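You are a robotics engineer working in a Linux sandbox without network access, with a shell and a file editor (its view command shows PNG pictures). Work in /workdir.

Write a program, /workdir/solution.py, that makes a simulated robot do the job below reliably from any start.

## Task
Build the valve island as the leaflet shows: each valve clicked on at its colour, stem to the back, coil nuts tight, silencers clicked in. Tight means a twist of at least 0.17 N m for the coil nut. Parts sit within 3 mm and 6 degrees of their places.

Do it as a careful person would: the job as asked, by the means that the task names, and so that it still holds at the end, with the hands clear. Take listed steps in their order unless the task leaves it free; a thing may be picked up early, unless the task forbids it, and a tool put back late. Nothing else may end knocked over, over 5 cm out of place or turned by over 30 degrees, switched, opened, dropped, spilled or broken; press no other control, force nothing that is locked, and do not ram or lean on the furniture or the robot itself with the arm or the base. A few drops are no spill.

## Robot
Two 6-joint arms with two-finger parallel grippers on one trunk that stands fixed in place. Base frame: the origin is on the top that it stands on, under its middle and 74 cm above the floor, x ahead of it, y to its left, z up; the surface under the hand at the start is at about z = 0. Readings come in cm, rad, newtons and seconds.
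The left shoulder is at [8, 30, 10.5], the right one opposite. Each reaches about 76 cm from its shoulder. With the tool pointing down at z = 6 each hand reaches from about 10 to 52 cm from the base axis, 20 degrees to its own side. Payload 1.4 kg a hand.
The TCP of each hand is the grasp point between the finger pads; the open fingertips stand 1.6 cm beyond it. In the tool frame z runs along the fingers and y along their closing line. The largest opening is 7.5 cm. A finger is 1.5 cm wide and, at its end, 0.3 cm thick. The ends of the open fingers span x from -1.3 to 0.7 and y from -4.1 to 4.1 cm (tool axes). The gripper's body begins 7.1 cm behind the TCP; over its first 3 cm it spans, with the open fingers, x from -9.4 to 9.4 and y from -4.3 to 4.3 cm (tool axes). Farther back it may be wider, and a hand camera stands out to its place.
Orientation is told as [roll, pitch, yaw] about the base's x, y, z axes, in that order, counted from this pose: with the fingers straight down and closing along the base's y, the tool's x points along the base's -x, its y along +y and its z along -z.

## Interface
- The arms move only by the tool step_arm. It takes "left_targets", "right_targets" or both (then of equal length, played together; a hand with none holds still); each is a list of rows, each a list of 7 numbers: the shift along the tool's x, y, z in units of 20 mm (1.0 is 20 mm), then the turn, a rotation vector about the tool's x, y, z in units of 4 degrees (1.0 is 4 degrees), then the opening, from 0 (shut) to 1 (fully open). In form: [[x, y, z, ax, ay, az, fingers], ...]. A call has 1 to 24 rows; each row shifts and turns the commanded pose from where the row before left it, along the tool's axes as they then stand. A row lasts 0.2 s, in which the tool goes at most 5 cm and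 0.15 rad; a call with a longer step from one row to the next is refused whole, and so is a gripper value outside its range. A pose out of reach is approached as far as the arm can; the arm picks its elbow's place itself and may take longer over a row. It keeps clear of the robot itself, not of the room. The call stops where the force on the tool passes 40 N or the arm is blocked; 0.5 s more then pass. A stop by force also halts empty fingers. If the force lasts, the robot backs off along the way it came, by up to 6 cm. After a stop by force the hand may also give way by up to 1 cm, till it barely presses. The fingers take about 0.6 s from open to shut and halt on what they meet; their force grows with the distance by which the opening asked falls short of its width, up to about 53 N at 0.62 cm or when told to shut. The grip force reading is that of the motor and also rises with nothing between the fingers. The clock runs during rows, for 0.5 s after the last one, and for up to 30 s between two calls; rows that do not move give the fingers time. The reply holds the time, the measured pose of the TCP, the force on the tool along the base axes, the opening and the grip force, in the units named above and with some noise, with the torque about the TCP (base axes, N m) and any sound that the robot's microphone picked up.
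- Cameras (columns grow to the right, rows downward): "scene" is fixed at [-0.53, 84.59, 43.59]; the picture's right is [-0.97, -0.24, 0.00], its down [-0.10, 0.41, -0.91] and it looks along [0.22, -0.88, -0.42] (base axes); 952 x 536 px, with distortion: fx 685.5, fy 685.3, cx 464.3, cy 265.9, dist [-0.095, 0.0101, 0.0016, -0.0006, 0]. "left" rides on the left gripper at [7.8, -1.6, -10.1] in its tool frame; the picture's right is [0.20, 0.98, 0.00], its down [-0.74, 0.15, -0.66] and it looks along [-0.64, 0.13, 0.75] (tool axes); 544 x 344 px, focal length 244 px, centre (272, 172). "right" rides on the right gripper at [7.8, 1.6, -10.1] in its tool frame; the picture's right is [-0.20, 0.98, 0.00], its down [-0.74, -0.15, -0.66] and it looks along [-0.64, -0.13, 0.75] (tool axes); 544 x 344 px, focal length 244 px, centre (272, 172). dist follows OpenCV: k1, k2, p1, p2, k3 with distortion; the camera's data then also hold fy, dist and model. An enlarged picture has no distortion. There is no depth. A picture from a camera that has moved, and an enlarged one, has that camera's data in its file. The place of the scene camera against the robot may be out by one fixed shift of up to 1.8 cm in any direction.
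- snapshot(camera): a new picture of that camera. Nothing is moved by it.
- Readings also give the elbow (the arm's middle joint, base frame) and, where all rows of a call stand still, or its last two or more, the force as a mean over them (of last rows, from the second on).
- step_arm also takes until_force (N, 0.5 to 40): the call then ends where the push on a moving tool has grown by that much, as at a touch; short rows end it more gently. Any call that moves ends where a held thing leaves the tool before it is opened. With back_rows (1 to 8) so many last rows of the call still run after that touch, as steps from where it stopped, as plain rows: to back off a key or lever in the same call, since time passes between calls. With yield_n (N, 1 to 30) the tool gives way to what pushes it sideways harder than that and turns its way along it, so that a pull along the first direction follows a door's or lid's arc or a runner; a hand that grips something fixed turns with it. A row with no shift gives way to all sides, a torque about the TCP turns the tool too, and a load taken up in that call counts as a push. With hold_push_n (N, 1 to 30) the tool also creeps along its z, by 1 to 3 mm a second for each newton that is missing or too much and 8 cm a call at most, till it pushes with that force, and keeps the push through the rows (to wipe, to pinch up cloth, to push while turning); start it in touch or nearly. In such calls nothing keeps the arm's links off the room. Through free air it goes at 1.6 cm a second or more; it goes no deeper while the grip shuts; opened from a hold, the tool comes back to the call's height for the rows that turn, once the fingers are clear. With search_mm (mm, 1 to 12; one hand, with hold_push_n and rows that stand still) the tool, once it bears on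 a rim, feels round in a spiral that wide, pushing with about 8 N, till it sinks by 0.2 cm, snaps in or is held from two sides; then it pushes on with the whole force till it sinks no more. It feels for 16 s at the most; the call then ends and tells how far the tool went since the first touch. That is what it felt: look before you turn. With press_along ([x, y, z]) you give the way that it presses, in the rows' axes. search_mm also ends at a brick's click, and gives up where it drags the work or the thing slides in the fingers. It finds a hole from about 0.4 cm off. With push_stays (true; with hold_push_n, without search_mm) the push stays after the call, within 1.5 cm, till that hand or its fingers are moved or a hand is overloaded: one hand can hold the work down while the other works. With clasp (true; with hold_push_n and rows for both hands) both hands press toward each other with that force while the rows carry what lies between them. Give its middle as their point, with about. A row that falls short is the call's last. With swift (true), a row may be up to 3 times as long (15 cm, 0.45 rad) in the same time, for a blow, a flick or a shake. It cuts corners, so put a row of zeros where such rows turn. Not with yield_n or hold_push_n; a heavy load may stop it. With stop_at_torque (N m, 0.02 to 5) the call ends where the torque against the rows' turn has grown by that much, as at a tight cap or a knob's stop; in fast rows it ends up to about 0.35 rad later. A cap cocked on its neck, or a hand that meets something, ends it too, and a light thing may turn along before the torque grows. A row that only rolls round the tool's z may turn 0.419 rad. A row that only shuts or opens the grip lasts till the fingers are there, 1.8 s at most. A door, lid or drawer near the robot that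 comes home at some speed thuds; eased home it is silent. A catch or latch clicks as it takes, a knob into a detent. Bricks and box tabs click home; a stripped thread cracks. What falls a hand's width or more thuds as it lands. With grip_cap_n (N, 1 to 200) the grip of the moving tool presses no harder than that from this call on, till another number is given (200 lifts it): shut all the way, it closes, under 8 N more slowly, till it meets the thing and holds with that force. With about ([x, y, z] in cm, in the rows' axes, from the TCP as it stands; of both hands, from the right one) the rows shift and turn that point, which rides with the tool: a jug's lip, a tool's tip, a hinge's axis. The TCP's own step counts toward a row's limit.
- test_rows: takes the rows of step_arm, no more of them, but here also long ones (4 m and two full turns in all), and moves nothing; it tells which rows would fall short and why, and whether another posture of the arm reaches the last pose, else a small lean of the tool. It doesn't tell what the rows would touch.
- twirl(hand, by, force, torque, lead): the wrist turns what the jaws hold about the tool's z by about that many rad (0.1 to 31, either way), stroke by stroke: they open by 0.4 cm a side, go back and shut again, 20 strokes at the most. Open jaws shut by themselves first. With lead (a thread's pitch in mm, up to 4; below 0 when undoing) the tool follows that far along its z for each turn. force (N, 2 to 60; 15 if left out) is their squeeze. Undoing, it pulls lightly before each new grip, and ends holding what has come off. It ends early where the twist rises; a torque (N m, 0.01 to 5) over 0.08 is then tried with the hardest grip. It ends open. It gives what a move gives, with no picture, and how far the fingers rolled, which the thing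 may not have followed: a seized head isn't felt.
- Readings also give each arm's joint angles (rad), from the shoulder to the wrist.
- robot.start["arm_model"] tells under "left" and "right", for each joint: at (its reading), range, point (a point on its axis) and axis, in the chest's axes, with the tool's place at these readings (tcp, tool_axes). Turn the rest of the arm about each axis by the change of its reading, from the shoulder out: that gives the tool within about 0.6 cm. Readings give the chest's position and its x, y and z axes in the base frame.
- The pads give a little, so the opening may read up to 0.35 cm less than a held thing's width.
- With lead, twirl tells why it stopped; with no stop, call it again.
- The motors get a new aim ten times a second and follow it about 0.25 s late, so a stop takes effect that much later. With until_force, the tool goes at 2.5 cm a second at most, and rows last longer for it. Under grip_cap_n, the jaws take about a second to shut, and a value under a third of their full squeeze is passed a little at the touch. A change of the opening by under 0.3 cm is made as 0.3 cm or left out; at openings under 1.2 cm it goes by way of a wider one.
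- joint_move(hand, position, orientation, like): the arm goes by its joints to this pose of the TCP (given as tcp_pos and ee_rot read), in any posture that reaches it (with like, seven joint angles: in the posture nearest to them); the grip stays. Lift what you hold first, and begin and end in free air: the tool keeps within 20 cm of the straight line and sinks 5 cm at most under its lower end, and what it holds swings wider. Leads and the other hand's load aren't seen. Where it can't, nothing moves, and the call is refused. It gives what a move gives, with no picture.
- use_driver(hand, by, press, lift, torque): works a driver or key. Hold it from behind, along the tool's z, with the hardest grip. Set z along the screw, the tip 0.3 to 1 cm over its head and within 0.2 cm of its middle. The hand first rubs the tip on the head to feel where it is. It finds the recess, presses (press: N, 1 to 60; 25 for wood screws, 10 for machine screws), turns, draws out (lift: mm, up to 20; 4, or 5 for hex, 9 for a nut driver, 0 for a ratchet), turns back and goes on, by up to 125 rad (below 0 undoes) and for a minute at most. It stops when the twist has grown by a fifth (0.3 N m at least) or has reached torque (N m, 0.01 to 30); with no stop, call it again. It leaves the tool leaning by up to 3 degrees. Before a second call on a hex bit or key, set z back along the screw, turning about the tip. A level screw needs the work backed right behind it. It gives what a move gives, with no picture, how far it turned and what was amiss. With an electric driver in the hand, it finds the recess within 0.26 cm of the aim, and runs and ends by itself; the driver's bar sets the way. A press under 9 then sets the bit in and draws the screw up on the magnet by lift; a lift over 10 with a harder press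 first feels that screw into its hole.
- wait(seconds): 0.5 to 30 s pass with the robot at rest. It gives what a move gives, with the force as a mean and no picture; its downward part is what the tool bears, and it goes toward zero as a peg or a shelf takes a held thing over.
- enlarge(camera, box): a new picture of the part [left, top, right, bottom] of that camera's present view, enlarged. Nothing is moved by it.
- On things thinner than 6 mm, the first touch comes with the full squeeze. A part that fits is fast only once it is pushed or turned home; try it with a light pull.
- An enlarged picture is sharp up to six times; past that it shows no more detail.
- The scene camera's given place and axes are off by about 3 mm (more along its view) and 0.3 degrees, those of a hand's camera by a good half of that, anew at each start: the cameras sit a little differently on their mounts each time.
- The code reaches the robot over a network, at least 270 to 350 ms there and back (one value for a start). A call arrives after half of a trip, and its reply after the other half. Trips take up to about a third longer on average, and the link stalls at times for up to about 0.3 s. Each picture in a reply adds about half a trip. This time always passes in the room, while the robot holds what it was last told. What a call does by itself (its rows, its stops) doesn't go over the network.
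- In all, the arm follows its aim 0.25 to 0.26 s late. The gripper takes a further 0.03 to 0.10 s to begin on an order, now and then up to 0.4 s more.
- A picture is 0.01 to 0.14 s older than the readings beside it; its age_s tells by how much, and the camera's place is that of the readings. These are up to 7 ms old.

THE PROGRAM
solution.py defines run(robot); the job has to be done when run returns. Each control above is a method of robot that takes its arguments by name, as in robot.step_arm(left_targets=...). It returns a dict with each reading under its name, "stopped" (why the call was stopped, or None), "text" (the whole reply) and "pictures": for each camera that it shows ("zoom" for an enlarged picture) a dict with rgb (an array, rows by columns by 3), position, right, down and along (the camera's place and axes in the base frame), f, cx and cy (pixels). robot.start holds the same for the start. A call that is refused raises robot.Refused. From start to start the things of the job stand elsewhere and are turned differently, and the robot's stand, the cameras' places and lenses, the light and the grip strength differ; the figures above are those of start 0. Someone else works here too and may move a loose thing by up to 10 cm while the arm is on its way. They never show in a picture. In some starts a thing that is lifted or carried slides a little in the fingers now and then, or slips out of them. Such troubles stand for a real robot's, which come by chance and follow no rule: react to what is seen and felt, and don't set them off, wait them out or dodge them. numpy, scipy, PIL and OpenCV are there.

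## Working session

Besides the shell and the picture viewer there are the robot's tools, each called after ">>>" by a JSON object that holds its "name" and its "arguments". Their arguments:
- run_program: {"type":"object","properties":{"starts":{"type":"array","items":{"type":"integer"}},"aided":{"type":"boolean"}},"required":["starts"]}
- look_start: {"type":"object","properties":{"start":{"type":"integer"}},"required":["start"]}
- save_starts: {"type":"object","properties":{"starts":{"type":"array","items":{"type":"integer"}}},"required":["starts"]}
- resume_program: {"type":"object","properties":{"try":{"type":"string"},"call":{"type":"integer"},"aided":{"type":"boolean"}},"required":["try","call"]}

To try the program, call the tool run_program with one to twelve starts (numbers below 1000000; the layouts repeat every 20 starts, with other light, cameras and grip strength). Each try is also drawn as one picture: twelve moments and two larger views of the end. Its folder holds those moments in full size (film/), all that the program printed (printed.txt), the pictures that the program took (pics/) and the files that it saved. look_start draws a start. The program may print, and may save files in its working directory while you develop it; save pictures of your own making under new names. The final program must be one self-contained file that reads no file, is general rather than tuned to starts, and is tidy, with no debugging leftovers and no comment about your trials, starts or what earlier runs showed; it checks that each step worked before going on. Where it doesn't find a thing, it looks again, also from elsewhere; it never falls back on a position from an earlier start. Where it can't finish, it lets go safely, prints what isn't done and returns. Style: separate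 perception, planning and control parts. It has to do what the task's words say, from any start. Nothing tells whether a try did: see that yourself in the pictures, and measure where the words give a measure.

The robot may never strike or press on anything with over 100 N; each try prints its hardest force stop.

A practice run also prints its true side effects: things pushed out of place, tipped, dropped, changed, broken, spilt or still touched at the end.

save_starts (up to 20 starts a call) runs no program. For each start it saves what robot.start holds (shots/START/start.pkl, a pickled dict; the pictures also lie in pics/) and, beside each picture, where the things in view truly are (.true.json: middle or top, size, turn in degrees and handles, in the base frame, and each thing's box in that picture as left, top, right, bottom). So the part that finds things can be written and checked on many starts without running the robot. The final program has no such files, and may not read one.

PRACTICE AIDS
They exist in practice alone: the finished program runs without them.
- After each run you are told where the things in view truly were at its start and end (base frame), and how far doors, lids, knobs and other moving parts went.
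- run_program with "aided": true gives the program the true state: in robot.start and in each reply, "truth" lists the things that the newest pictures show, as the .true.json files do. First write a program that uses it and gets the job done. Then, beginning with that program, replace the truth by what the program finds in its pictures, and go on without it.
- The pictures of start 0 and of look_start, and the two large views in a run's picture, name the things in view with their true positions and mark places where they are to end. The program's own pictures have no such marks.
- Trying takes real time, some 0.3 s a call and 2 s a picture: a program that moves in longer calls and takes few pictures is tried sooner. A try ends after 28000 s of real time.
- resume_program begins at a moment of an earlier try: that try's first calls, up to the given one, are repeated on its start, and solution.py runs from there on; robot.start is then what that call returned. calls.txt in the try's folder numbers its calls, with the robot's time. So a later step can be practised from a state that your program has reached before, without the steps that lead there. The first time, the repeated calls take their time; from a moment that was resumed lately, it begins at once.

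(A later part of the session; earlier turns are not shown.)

```bash
cd /workdir; cat src/a_geometry.py src/b_models.py src/f_kinematics.py
```

```text
"""Builds the valve island: gaskets, valves, coils, coil nuts and silencers, in the leaflet's order.

The file has these parts: geometry, models of the things, perception, the arms' kinematics,
planning, control and the job itself. Lengths are in cm, angles in rad; a pose is a 4 x 4 matrix.
"""
import collections
import contextlib
import copy
import functools
import itertools
import math
import re

import cv2
import numpy as np
from scipy import ndimage
from scipy.spatial import ConvexHull

# ======================================================================================
# Geometry
# ======================================================================================

X, Y, Z = np.eye(3)
CROSS = np.vstack([np.eye(3), -np.eye(3)])
DEG = math.pi / 180
SHINY = {"metal": ("mirror", "deck"), "black plastic": ("black", "sheen")}


def unit(v):
    return v / (np.linalg.norm(v) + 1e-12)


def wrap(angle):
    return (angle + math.pi) % (2 * math.pi) - math.pi


def rotation(vector):
    return cv2.Rodrigues(np.array(vector, float))[0]


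def rotvec(R):
    axis = np.array([R[2, 1] - R[1, 2], R[0, 2] - R[2, 0], R[1, 0] - R[0, 1]]) / 2
    sine, cosine = np.linalg.norm(axis), (R[0, 0] + R[1, 1] + R[2, 2] - 1) / 2
    if cosine < -0.999:
        return cv2.Rodrigues(np.ascontiguousarray(R))[0].ravel()
    return axis * (math.atan2(sine, cosine) / sine if sine > 1e-9 else 1.0)


def aligning(a, b):
    """The least rotation that takes direction a to direction b."""
    axis = np.cross(a, b)
    return rotation(unit(axis) * math.atan2(np.linalg.norm(axis), a @ b))


def angle_between(a, b):
    return math.atan2(np.linalg.norm(np.cross(a, b)), a @ b)


def frame(p=(0, 0, 0), R=None):
    T = np.eye(4)
    T[:3, 3] = p
    if R is not None:
        T[:3, :3] = R
    return T


def turned(vector):
    return frame(R=rotation(vector))


def shifted(T, shift):
    return frame(T[:3, 3] + shift, T[:3, :3])


def inverse(T):
    return frame(-T[:3, :3].T @ T[:3, 3], T[:3, :3].T)


def moved(T, points):
    return np.asarray(points) @ T[:3, :3].T + T[:3, 3]


def from_step(step):
    """A pose from three shifts and a rotation vector."""
    return frame(step[:3], rotation(step[3:]))


def to_step(T):
    return np.r_[T[:3, 3], rotvec(T[:3, :3])]


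def between(A, B, share):
    turn = rotvec(A[:3, :3].T @ B[:3, :3])
    return frame(A[:3, 3] + share * (B[:3, 3] - A[:3, 3]), A[:3, :3] @ rotation(share * turn))


def separation(A, B):
    """Distance and angle between two poses."""
    step = to_step(inverse(A) @ B)
    return np.linalg.norm(step[:3]), np.linalg.norm(step[3:])


def skew(v):
    return np.array([[0, -v[2], v[1]], [v[2], 0, -v[0]], [-v[1], v[0], 0]])


def adjoint(T):
    """Carries a small step from the frame T to its parent frame."""
    R = T[:3, :3]
    return np.block([[R, skew(T[:3, 3]) @ R], [np.zeros((3, 3)), R]])


def spread(shift, turn):
    """A covariance of small steps from its standard deviations."""
    return np.diag(np.r_[np.broadcast_to(shift, 3), np.broadcast_to(turn, 3)] ** 2.0)


class Solid:
    """A convex solid: what lies behind all its planes and, with a radius, within it of its axis."""

    def __init__(self, material, planes, corners, lines=(), axis=None, rims=(), weight=1.0):
        self.material, self.weight = material, weight
        self.planes = np.array(planes, float)
        self.corners = np.array(corners, float)
        self.lines, self.axis, self.rims = lines, axis, rims
        self.middle = (self.corners.min(0) + self.corners.max(0)) / 2
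        self.reach = np.linalg.norm(self.corners - self.middle, axis=1).max()
        self.side_material = material

    def placed(self, T):
        """The same solid at a pose."""
        normals = self.planes[:, :3] @ T[:3, :3].T
        axis = self.axis and (moved(T, self.axis[0]), T[:3, :3] @ self.axis[1], self.axis[2])
        solid = Solid(self.material, np.c_[normals, self.planes[:, 3] + normals @ T[:3, 3]], moved(T, self.corners),
                      [moved(T, line) for line in self.lines], axis, self.rims, self.weight)
        solid.side_material = self.side_material
        return solid

    def hit(self, origin, rays):
        """Depth and face at which the rays enter; the depth is infinite for a miss."""
        slope = rays @ self.planes[:, :3].T
        slope[np.abs(slope) < 1e-9] = 1e-9
        depth = (self.planes[:, 3] - self.planes[:, :3] @ origin) / slope
        enter = np.where(slope < 0, depth, -np.inf)
        near, face = enter.max(1), enter.argmax(1)
        far = np.where(slope > 0, depth, np.inf).min(1)
        if self.axis is not None:
            foot, along, radius = self.axis
            offset = origin - foot
            offset = offset - (offset @ along) * along
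            across = rays - np.outer(rays @ along, along)
            a, b = (across ** 2).sum(1) + 1e-12, across @ offset
            root = b * b - a * (offset @ offset - radius ** 2)
            half = np.sqrt(np.maximum(root, 0))
            side = np.where(root > 0, (-b - half) / a, np.inf)
            face = np.where(side > near, len(self.planes), face)
            near, far = np.maximum(near, side), np.minimum(far, (-b + half) / a)
        return np.where((near < far) & (near > 0), near, np.inf), face

    def face(self, number, R):
        """What a face looks like when the solid is turned by R: shiny ones mirror the mat, or from above the light."""
        if number == len(self.planes):
            return self.side_material
        if self.material in SHINY:
            return SHINY[self.material][int(R[2] @ self.planes[number, :3] > 0.5)]
        return self.material

    def distance(self, points):
        """Distance of points from the solid, below zero inside it."""
        beyond = points @ self.planes[:, :3].T - self.planes[:, 3]
        if self.axis is not None:
            foot, along, radius = self.axis
            offset = points - foot
            beyond = np.c_[beyond, np.linalg.norm(offset - np.outer(offset @ along, along), axis=1) - radius]
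        if beyond.shape[1] not in (3, 6):
            return beyond.max(1)
        return np.linalg.norm(np.maximum(beyond, 0), axis=1) + np.minimum(beyond.max(1), 0)

    def outline(self, eye, spacing):
        """Points on the edges that an eye may see, with their tangents."""
        points, tangents, lines = [np.zeros((0, 3))], [np.zeros((0, 3))], list(self.lines)
        if self.axis is not None:
            foot, along, radius = self.axis
            toward = eye - foot - ((eye - foot) @ along) * along
            u = unit(toward)
            v = np.cross(along, u)
            count = max(12, int(2 * math.pi * radius / spacing))
            angle = (np.arange(count)[:, None] + 0.5) * 2 * math.pi / count
            for height in self.rims:
                points.append(foot + height * along + radius * (np.cos(angle) * u + np.sin(angle) * v))
                tangents.append(np.cos(angle) * v - np.sin(angle) * u)
            length = self.planes[0, 3] + self.planes[1, 3]
            cosine = radius / (np.linalg.norm(toward) + 1e-9)
            if length > 0.2 and cosine < 1:
                for sign in (1, -1):
                    side = foot + radius * (cosine * u + sign * math.sqrt(1 - cosine ** 2) * v)
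                    lines.append((side, side + length * along))
        for a, b in lines:
            count = max(1, int(np.linalg.norm(b - a) / spacing))
            points.append(a + (np.arange(count)[:, None] + 0.5) / count * (b - a))
            tangents.append(np.tile(unit(b - a), (count, 1)))
        return np.vstack(points), np.vstack(tangents)

    def skin(self, spacing):
        """Points spread over the solid's surface."""
        hull = ConvexHull(self.corners, qhull_options="QJ")
        points = []
        for a, b, c in self.corners[hull.simplices]:
            n = int(max(np.linalg.norm(b - a), np.linalg.norm(c - a), np.linalg.norm(c - b)) / spacing * 2) + 1
            points += [a + (b - a) * i / n + (c - a) * j / n for i in range(n + 1) for j in range(n + 1 - i)]
        points = np.vstack([self.corners[::1 if self.axis is None else 2], points])
        return points[np.sort(np.unique(np.round(points / spacing), axis=0, return_index=True)[1])]


def box(material, x, y, z, bevel=0.0, weight=1.0):
    """A box from its extents; a bevel draws its edges in."""
    low, high = np.array([x, y, z], float).T
    planes = [np.r_[s * a, s * (high if s > 0 else low) @ a] for a in (Z, X, Y) for s in (1, -1)]
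    corners = np.array(list(itertools.product(x, y, z)), float)
    inner = corners - 0.4 * bevel * np.sign(corners - (low + high) / 2)
    lines = [(inner[i], inner[j]) for i, j in itertools.combinations(range(8), 2)
             if (i ^ j) in (1, 2, 4) and np.linalg.norm(inner[i] - inner[j]) > 0.05]
    flat = int(np.argmin(high - low))
    if (high - low)[flat] < 0.05:
        lines = [(a, b) for a, b in lines if a[flat] > (low + high)[flat] / 2]
    return Solid(material, planes, corners, lines, weight=weight)


def cylinder(material, foot, radius, length, along=Z, rims=(0, 1), weight=1.0, side=None):
    foot, along = np.array(foot, float), np.array(along, float)
    u = unit(np.cross(along, (0.3, 0.5, 0.8)))
    ring = [radius * (math.cos(a) * u + math.sin(a) * np.cross(along, u)) for a in np.arange(16) * math.pi / 8]
    planes = [np.r_[along, along @ foot + length], np.r_[-along, -along @ foot]]
    corners = np.vstack([foot + ring, foot + length * along + ring])
    solid = Solid(material, planes, corners, axis=(foot, along, radius),
                  rims=[length * r for r in rims], weight=weight)
    solid.side_material = side or material
    return solid


def disc(material, middle, radius, along=Z, weight=1.0):
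    """A round mark or the mouth of a hole on a face."""
    return cylinder(material, middle, radius, 0.004, along, rims=(1,), weight=weight)


def polytope(material, corners, lines=()):
    corners = np.array(corners, float)
    planes = np.unique(np.round(ConvexHull(corners).equations, 5), axis=0) * (1, 1, 1, -1)
    return Solid(material, planes, corners, [(corners[i], corners[j]) for i, j in lines])


class Shape:
    """A rigid thing made of solids; marks show in pictures but take up no room."""

    def __init__(self, solids, marks=()):
        self.solids, self.marks = list(solids), list(marks)
        self.visible = self.solids + self.marks
        self.corners = np.vstack([s.corners for s in self.solids])
        self.low, self.high = self.corners.min(0), self.corners.max(0)
        self.middle = (self.low + self.high) / 2
        self.reach = np.linalg.norm(self.corners - self.middle, axis=1).max()

    def skin(self):
        return np.vstack([self.corners[::2]] + [s.skin(1.0) for s in self.solids])

    def distance(self, points):
        return np.min([s.distance(points) for s in self.solids], axis=0)

    def joined(self, other, T):
        """This shape with another fixed to it at a pose."""
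        return Shape(self.solids + [s.placed(T) for s in other.solids], self.marks + [s.placed(T) for s in other.marks])


def cast(bodies, origin, rays):
    """What unit rays meet first among (shape, pose) bodies: depth, body, solid and face numbers."""
    depth = np.full(len(rays), np.inf)
    what = np.full((len(rays), 3), -1)
    for b, (shape, pose) in enumerate(bodies):
        start, local = moved(inverse(pose), origin), rays @ pose[:3, :3]
        for s, solid in enumerate(shape.visible):
            offset = solid.middle - start
            close = np.flatnonzero(offset @ offset - (local @ offset) ** 2 < solid.reach ** 2)
            if len(close):
                found, face = solid.hit(start, local[close])
                nearer = found < depth[close]
                index = close[nearer]
                depth[index], what[index, 0], what[index, 1], what[index, 2] = found[nearer], b, s, face[nearer]
    return depth, what


def materials(bodies, what):
    """The material of each face that cast has met."""
    _, first, index = np.unique((what + 1) @ (65536, 256, 1), return_index=True, return_inverse=True)
    names = ["none" if body < 0 else bodies[body][0].visible[solid].face(face, bodies[body][1][:3, :3])
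             for body, solid, face in what[first]]
    return np.array(names, str)[index]


# ======================================================================================
# Models of the things. Each has its origin at the middle of its foot, z up and x to the back.
# ======================================================================================

COLOURS = ("red", "yellow", "blue")
STATIONS = (5.8, 0.0, -5.8)
PORTS = (10.85, -10.85)
DECK = 2.6
PIN_PITCH, PIN_HEIGHT = 2.1, 1.2
GASKET_HEIGHT = 0.4
VALVE_HEIGHT, STEM_X, STEM_TOP = 3.0, 1.0, 6.7
VALVE_TOP = DECK + GASKET_HEIGHT + VALVE_HEIGHT
COIL_HEIGHT, NUT_HEIGHT = 2.8, 1.3
SPIGOT, SILENCER_HEIGHT = 1.4, 5.0
POSTS, POST_TOP = (6.0, 0.0, -6.0), 1.4
SOCKETS, SOCKET_FLOOR = (-12.0, -17.0), 0.4
LEAFLET_SLOPE = 1.9
FINGER_TIP, FULL_OPENING = 1.6, 7.5


def manifold_shape(colours):
    solids = [box("metal", (-3.6, 3.6), (-12.4, 12.4), (0, DECK)),
              box("metal", (-1.6, 1.6), (-14.4, 14.4), (0, 0.4), weight=0),
              cylinder("any", (-3.6, PORTS[0], 1.5), 0.8, 2.0, -X, weight=0)]
    solids += [cylinder("steel", (0, y, 0.4), 0.6, 0.6, weight=0) for y in (13.5, -13.5)]
    marks = [disc("any", (0, y, DECK), 0.65) for y in PORTS]
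    for y, colour in zip(STATIONS, colours):
        solids += [cylinder("steel", (x, y, DECK), 0.25, PIN_HEIGHT, weight=0) for x in (-PIN_PITCH, PIN_PITCH)]
        marks += [disc("any", (x, y, DECK), 0.3) for x in (-1, 0, 1)]
        marks += [box(colour, (-3.61, -3.0), (y - 1.5, y + 1.5), (1.1, DECK + 0.01))]
    return Shape(solids, marks)


def valve_shape(colour):
    solids = [box(colour, (-2.8, 2.8), (-1.6, 1.6), (1.0, VALVE_HEIGHT), bevel=0.05),
              box("metal", (-2.8, 2.8), (-1.6, 1.6), (0, 1.0), bevel=0.05),
              cylinder("steel", (STEM_X, 0, VALVE_HEIGHT), 0.45, 2.7, rims=()),
              cylinder("steel", (STEM_X, 0, STEM_TOP - 1), 0.4, 1, rims=(0.97,))]
    for y in (0.8, -0.8):
        solids += [cylinder("any", (-2.0, y, VALVE_HEIGHT), 0.48, 0.35, weight=0),
                   cylinder("any", (-2.0, y, VALVE_HEIGHT + 0.35), 0.42, 0.43, side="black", rims=(1,))]
    return Shape(solids)


def finger_shape(sign):
    """A finger in the tool's frame, with its pad at y = 0."""
    tip = [(x, sign * y, z) for x, y, z in (
        (0.6, 0, 1.6), (0.6, 0.25, 1.6), (-0.7, 0, 1.6), (-0.7, 0.25, 1.6),
        (0.65, 0, -0.7), (0.65, 0.75, -0.7), (-2.7, 0, -0.7), (-2.7, 0.75, -0.7))]
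    blade = tip[4:] + [(x, sign * y, z) for x, y, z in (
        (0.7, 0.3, -6.0), (0.7, 2.3, -6.0), (-5.6, 0.3, -4.0), (-5.6, 1.7, -4.0), (-6, 0.3, -6.0), (-6, 2.3, -6.0))]
    root = [(x, sign * y, z) for y in (0.3, 2.3) for x, z in (
        (0.7, -6.0), (0.7, -7.2), (-5.6, -4.0), (-9.4, -5.6), (-9.4, -7.2))]
< truncated lines 353-359 >
...e", (-2.4, 2.4), (-19.5, -9.5), (0, 1.8))]
             + [box("white", (-1.8, 1.8), (y - 0.8, y + 0.8), (0.6, POST_TOP), weight=0) for y in POSTS],
             [disc("any", (0, y, 1.8), 0.6) for y in SOCKETS])
FINGERS = {sign: finger_shape(sign) for sign in (1, -1)}
PALM = Shape([box("finger", (-9.4, 0.8), (-4.3, 4.3), (-9.4, -6.4)),
              box("finger", (-9.3, -7.0), (-2.0, 2.0), (-11.4, -9.4)),
              cylinder("finger", (-4.4, 0, -21), 3.0, 11.6)])


def hand_bodies(tool, width):
    return [(PALM, tool)] + [(FINGERS[s], tool @ frame(Y * s * width / 2)) for s in (1, -1)]


def spins(count):
    return np.array([turned(Z * 2 * math.pi * k / count) for k in range(count)])


# Where a part belongs on the manifold: x and z, how far above that it first meets its guides, from how far above
# it is let go, the most that the tool may lean, and the push in N that takes it home.
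Seat = collections.namedtuple("Seat", "x z entry drop tilt push")

# Where a part can be gripped: point, closing axis, width, how far the fingertips may pass the point, how far they
# may be off to a side, and what it costs to choose this.
Pinch = collections.namedtuple("Pinch", "point axis width depths aside cost")


class Kind:
    """A sort of part.

    ways: the turns after which it can rest, each with the yaw after which it looks the same again
    usual: how many of these ways occur unless it has fallen
    alike: the turns about its own z that change nothing
    stored: its height above the table where the rack holds it
    """

    def __init__(self, name, colour, shape, ways, usual, alike, pinches, seat, stored=None):
        self.name, self.colour, self.shape, self.usual, self.stored = name, colour, shape, usual, stored
        self.alike, self.pinches, self.seat = spins(alike), pinches, seat
        self.round = alike > 4
        self.body = shape.solids[0].middle
        self.rests = [(self._resting(turn), period) for turn, period in ways]

    def seated(self, y, above=0.0):
        """Its pose on the manifold at a station or port."""
        return frame((self.seat.x, y, self.seat.z + above))

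    def _resting(self, turn):
        R = rotation(turn)
        return frame(np.r_[-(R @ self.body)[:2], -(self.shape.corners @ R.T)[:, 2].min()], R)


FULL, HALF, QUARTER, UPRIGHT = 2 * math.pi, math.pi, math.pi / 2, np.zeros(3)
GASKET = Kind("gasket", "black",
              Shape([box("black", (-2.8, 2.8), (-1.5, 1.5), (0, GASKET_HEIGHT))],
                    [disc("any", (x, 0, GASKET_HEIGHT), 0.3, weight=0.3) for x in (-PIN_PITCH, -1, 0, 1, PIN_PITCH)]),
              [(UPRIGHT, HALF)], 1, 2,
              [Pinch((0, 0, 0.2), Y, 3.0, (0.1, 0.3, 0.5), 0, 0), Pinch((0, 0, 0.2), X, 5.6, (0.1, 0.3, 0.5), 0, 2.5)],
              Seat(0, DECK, PIN_HEIGHT, 0.9, 0.45, 0), stored=POST_TOP)
VALVES = {colour: Kind(colour + " valve", colour, valve_shape(colour),
                       [(UPRIGHT, FULL), (X * QUARTER, FULL), (-X * QUARTER, FULL), (Y * QUARTER, FULL), (-Y * QUARTER, FULL)],
                       3, 1, [Pinch((0, 0, 1.6), Y, 3.2, (0.6, 1.1), 0, 0), Pinch((0, 0, 1.5), X, 5.6, (0.2, 0.6, 1.1), 0.7, 0.3)],
                       Seat(0, DECK + GASKET_HEIGHT, PIN_HEIGHT - GASKET_HEIGHT, 0, 0.3, 33))
          for colour in COLOURS}
COIL = Kind("coil", "black",
            Shape([box("black plastic", (-1.4, 1.4), (-1.4, 1.4), (0, COIL_HEIGHT))],
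                  [disc("hole", (0, 0, COIL_HEIGHT), 0.56, weight=0.4), disc("hole", (0, 0, 0), 0.56, -Z, weight=0.4),
                   box("any", (-1.41, 1.41), (-1.1, 1.1), (0.95, 1.85), weight=0),
                   box("any", (-1.1, 1.1), (-1.41, 1.41), (0.95, 1.85), weight=0)]),
            [(UPRIGHT, QUARTER), (X * QUARTER, HALF)], 1, 1,
            [Pinch((0, 0, 1.4), axis, 2.8, (0.3, 0.9), 0.6, 0) for axis in (X, Y)],
            Seat(STEM_X, VALVE_TOP, STEM_TOP - VALVE_HEIGHT, 0, 0.3, 0))
NUT = Kind("coil nut", "brass",
           Shape([cylinder("polished brass", (0, 0, 0.1), 1.22, NUT_HEIGHT - 0.2, side="knurl", rims=(0,)),
                  cylinder("polished brass", (0, 0, 0), 1.125, NUT_HEIGHT, rims=(1,))],
                 [disc("any", (0, 0, NUT_HEIGHT), 0.48)]),
           [(UPRIGHT, 0), (X * QUARTER, HALF)], 1, 24, [Pinch((0, 0, 0.65), Y, 2.4, (0.1, 0.35), 0, 0)],
           Seat(STEM_X, VALVE_TOP + COIL_HEIGHT, STEM_TOP - VALVE_HEIGHT - COIL_HEIGHT, 0, 0.15, 22))
SILENCER = Kind("silencer", "orange",
                Shape([cylinder("sinter", (0, 0, SPIGOT + 0.57), 0.9, SILENCER_HEIGHT - SPIGOT - 0.77),
                       cylinder("sinter", (0, 0, SILENCER_HEIGHT - 0.2), 0.7, 0.199, rims=(1,), weight=0.5),
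                       cylinder("black", (0, 0, SPIGOT), 0.95, 0.57, rims=(0,)), cylinder("black", (0, 0, 0), 0.5, SPIGOT)]),
                [(UPRIGHT, 0), (Y * QUARTER, FULL), (Y * HALF, 0)], 2, 36,
                [Pinch((0, 0, 3.5), Y, 1.8, (0.5, 1.1), 0, 0), Pinch((0, 0, 2.5), Z, 5.0, (0.2, 0.6), 0.4, 0.3)],
                Seat(0, DECK - SPIGOT, SPIGOT, 0, 0.95, 33), stored=SOCKET_FLOOR)
NEEDED = {GASKET: 3, **{kind: 1 for kind in VALVES.values()}, COIL: 3, NUT: 3, SILENCER: 2}


# ======================================================================================
# Kinematics of the arms, and their calibration against the manifold
# ======================================================================================

HANDS = ("left", "right")
TOOL_DOWN = np.diag([-1.0, 1.0, -1.0])
STIFFNESS = np.array([80.0, 80.0, 80.0, 10.0, 10.0, 10.0])
WRIST_STOP, STRETCHED = math.pi / 2, 0.55


def about(axis, angles):
    """Rotations about one of the three axes, for an array of angles."""
    i, j = (axis + 1) % 3, (axis + 2) % 3
    R = np.zeros((*np.shape(angles), 3, 3))
    R[..., axis, axis] = 1
    R[..., i, i] = R[..., j, j] = np.cos(angles)
    R[..., j, i] = np.sin(angles)
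    R[..., i, j] = -R[..., j, i]
    return R


def read_pose(reply, hand):
    roll, pitch, yaw = reply[hand + "_ee_rot"]
    return frame(reply[hand + "_tcp_pos"], about(2, yaw) @ about(1, pitch) @ about(0, roll) @ TOOL_DOWN)


def read_camera(picture):
    u, _, v = np.linalg.svd(np.c_[picture["right"], picture["down"], picture["along"]])
    return frame(picture["position"], u @ v)


class Chain:
    """An arm with a waist, three pitch joints and a wrist whose two axes meet. Works on arrays of postures."""

    def __init__(self, model, chest):
        used = [i for i, (low, high) in enumerate(model["range"]) if high > low]
        at, points, axes, self.limits = (np.array(model[k], float)[used] for k in ("at", "point", "axis", "range"))
        self.signs = np.sign([axes[0, 2], 1, 1, 1, axes[4, 0], axes[5, 2]])
        self.base = (points[0] + chest) * (1, 1, 0)
        wrist = points[5] + axes[5] * ((points[4] - points[5]) @ axes[5])
        upper, fore = points[2] - points[1], points[3] - points[2]
        self.shoulder = np.array([np.hypot(*(points[1] - points[0])[:2]), points[1, 2] + chest[2]])
        self.lengths = [np.linalg.norm(link) for link in (upper, fore, wrist - points[3])]
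        self.crook = angle_between(upper, fore) - at[2]
        self.tool = np.array(model["tool_axes"]) @ (model["tcp"] - wrist)
        self.barred = []

    def joints(self, q):
        """Where the shoulder, the elbow, the forearm's end and the wrist are."""
        slopes = np.cumsum(q[..., 1:4], axis=-1) + (0, self.crook, 0)
        links = np.stack([np.sin(slopes), np.cos(slopes)], axis=-1) * np.array(self.lengths)[:, None]
        planar = self.shoulder + np.cumsum(np.concatenate([0 * links[..., :1, :], links], axis=-2), axis=-2)
        waist = self.signs[0] * q[..., :1]
        return self.base + np.stack([planar[..., 0] * np.cos(waist), planar[..., 0] * np.sin(waist), planar[..., 1]], -1)

    def wrist_axes(self, q):
        return about(2, self.signs[0] * q[..., 0]) @ about(1, q[..., 1:4].sum(-1) - math.pi)

    def forward(self, q):
        T = np.zeros((*q.shape[:-1], 4, 4))
        T[..., :3, :3] = (self.wrist_axes(q) @ about(0, self.signs[4] * (q[..., 4] - math.pi / 2))
                          @ about(2, self.signs[5] * q[..., 5]) @ TOOL_DOWN)
        T[..., :3, 3] = self.joints(q)[..., 3, :] + T[..., :3, :3] @ self.tool
        T[..., 3, 3] = 1
        return T

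    def backward(self, T):
        """The postures for tool poses, whatever the joints' limits."""
        wrist = T[..., :3, 3] - T[..., :3, :3] @ self.tool - self.base
        waist = np.arctan2(wrist[..., 1], wrist[..., 0])
        R = about(2, -waist) @ T[..., :3, :3] @ TOOL_DOWN
        pitch = np.arctan2(R[..., 0, 2], R[..., 2, 2]) + math.pi
        lean, roll = -np.arcsin(np.clip(R[..., 1, 2], -1, 1)), np.arctan2(R[..., 1, 0], R[..., 1, 1])
        upper, fore, drop = self.lengths
        out = np.hypot(wrist[..., 0], wrist[..., 1]) - drop * np.sin(pitch) - self.shoulder[0]
        up = wrist[..., 2] - drop * np.cos(pitch) - self.shoulder[1]
        bend = np.arccos(np.clip((out ** 2 + up ** 2 - upper ** 2 - fore ** 2) / (2 * upper * fore), -1, 1))
        shoulder = np.arctan2(out, up) - np.arctan2(fore * np.sin(bend), upper + fore * np.cos(bend))
        elbow = bend - self.crook
        return self.signs * np.stack([waist, shoulder, elbow, pitch - shoulder - elbow, lean, roll], -1) + (
            0, 0, 0, 0, math.pi / 2, 0)

    def slope(self, q, point):
        """How a point of the tool moves with each joint."""
        poses = self.forward(q + 1e-5 * np.eye(7, 6))
        places = poses[:, :3, :3] @ point + poses[:, :3, 3]
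        return (places[:6] - places[6]) / 1e-5

    def wind_up(self, q, force, point):
        """How far the joints' aims must lead for the tool to press with a force (N) at a point of its own."""
        return self.slope(q, point) @ force / 100 / STIFFNESS


class Calibration:
    """Where the tools and their cameras truly are for given readings; learnt from sights of the manifold.

    The state holds the manifold's place and turn, then for each arm six joint offsets, a shift and
    a small step of the camera on its mount.
    """

    RESIDUE = spread(0.09, 0.35 * DEG)

    def __init__(self, start):
        self.chains = {h: Chain(start["arm_model"][h], np.array(start["chest position"])) for h in HANDS}
        self.mounts = {h: inverse(read_pose(start, h)) @ read_camera(start["pictures"][h]) for h in HANDS}
        self.rest = {h: self.chains[h].backward(read_pose(start, h)) for h in HANDS}
        arm = np.r_[np.array([1, 1, 1.5, 3.5, 3, 1.5]) * DEG, [0.35] * 3, [0.15] * 3, [0.2 * DEG] * 3]
        self.state, self.covariance = np.zeros(33), np.diag(np.r_[30, 30, 0.3, arm, arm] ** 2)

    def _terms(self, hand, state=None):
        terms = (self.state if state is None else state)[3 + 15 * HANDS.index(hand):][:15]
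        rest = self.chains[hand].forward(self.rest[hand] + np.outer((0, 1), terms[:6]))[:, :3, 3]
        return terms[:6], terms[6:9] + rest[0] - rest[1], terms[9:]

    def manifold(self, state=None):
        x, y, turn = (self.state if state is None else state)[:3]
        return frame((x, y, 0), about(2, turn))

    def tool(self, hand, q, state=None):
        offsets, shift, _ = self._terms(hand, state)
        T = self.chains[hand].forward(q + offsets)
        T[..., :3, 3] += shift
        return T

    def mount(self, hand, state=None):
        return self.mounts[hand] @ from_step(self._terms(hand, state)[2])

    def camera(self, hand, q, state=None):
        return self.tool(hand, q, state) @ self.mount(hand, state)

    def posture(self, hand, T):
        """The readings at which the tool truly is at the given poses."""
        offsets, shift, _ = self._terms(hand)
        T = np.array(T)
        T[..., :3, 3] -= shift
        return self.chains[hand].backward(T) - offsets

    def play(self, hand, q):
        """How much farther the elbow can stretch, and the wrist pitch down, by their readings and by their true angles.

        The two differ the more, the more the arm is stretched.
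        """
        chain, (offsets, shift, _) = self.chains[hand], self._terms(hand)
        upper, fore = np.moveaxis(np.diff(chain.joints(q)[..., :3, :], axis=-2) @ shift, -1, 0)
        span = chain.lengths[0] * chain.lengths[1] * np.sin(np.maximum(q[..., 2] + chain.crook, 0.1))
        elbow, wrist = q[..., 2] + offsets[2] - (upper + fore) / span, q[..., 3] + offsets[3] + upper / span
        return np.minimum(q[..., 2], elbow + 0.1) - STRETCHED, np.minimum(chain.limits[3, 1] - q[..., 3], WRIST_STOP - wrist)

    def margin(self, hand, q):
        """How far postures are from the nearest limit of a joint, or from a stretched elbow."""
        low, high = self.chains[hand].limits.T
        return np.min([np.minimum(q - low, high - q).min(-1), *self.play(hand, q)], axis=0)

    def leaning_posture(self, hand, T):
        """As posture; but where the wrist cannot pitch down so far, the tool leans outward as little as it must."""
        chain, T = self.chains[hand], np.array(T)
        for _ in range(5):
            q = self.posture(hand, T)
            excess, waist = np.maximum(0, 0.035 - self.play(hand, q)[1]), chain.signs[0] * q[..., 0]
            T[..., :3, :3] = about(2, waist) @ about(1, -0.6 * excess) @ about(2, -waist) @ T[..., :3, :3]
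        return q

    def expect(self, hand, q, state=None):
        """The manifold's pose in the camera, its change with the state, and the noise of that model."""
        state = self.state if state is None else state
        seen = [inverse(self.camera(hand, q, x)) @ self.manifold(x) for x in state + 1e-5 * np.eye(34, 33, -1)]
        slope = np.array([to_step(inverse(seen[0]) @ T) for T in seen[1:]]).T / 1e-5
        lever = adjoint(inverse(self.manifold(state)) @ self.tool(hand, q, state))
        return seen[0], slope, lever @ self.RESIDUE @ lever.T

    def doubt(self, hand, q):
        """Covariance of a small step of the manifold, as that camera would see it."""
        _, slope, noise = self.expect(hand, q)
        return slope @ self.covariance @ slope.T + noise

    def learn(self, hand, q, seen, covariance):
        """Takes in the manifold's pose as one camera saw it."""
        state = self.state
        for _ in range(3):
            expected, slope, noise = self.expect(hand, q, state)
            gain = self.covariance @ slope.T @ np.linalg.inv(slope @ self.covariance @ slope.T + noise + covariance)
            state = self.state + gain @ (to_step(inverse(expected) @ seen) + slope @ (state - self.state))
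        self.state = state
        self.covariance = self.covariance - gain @ slope @ self.covariance
        self.covariance = (self.covariance + self.covariance.T) / 2

    def blend(self, hand, q, seen, covariance):
        """The likeliest pose of the manifold in the camera, from a sight of it and from the model."""
        expected, _, noise = self.expect(hand, q)
        return expected @ from_step(noise @ np.linalg.solve(noise + covariance, to_step(inverse(expected) @ seen)))
```

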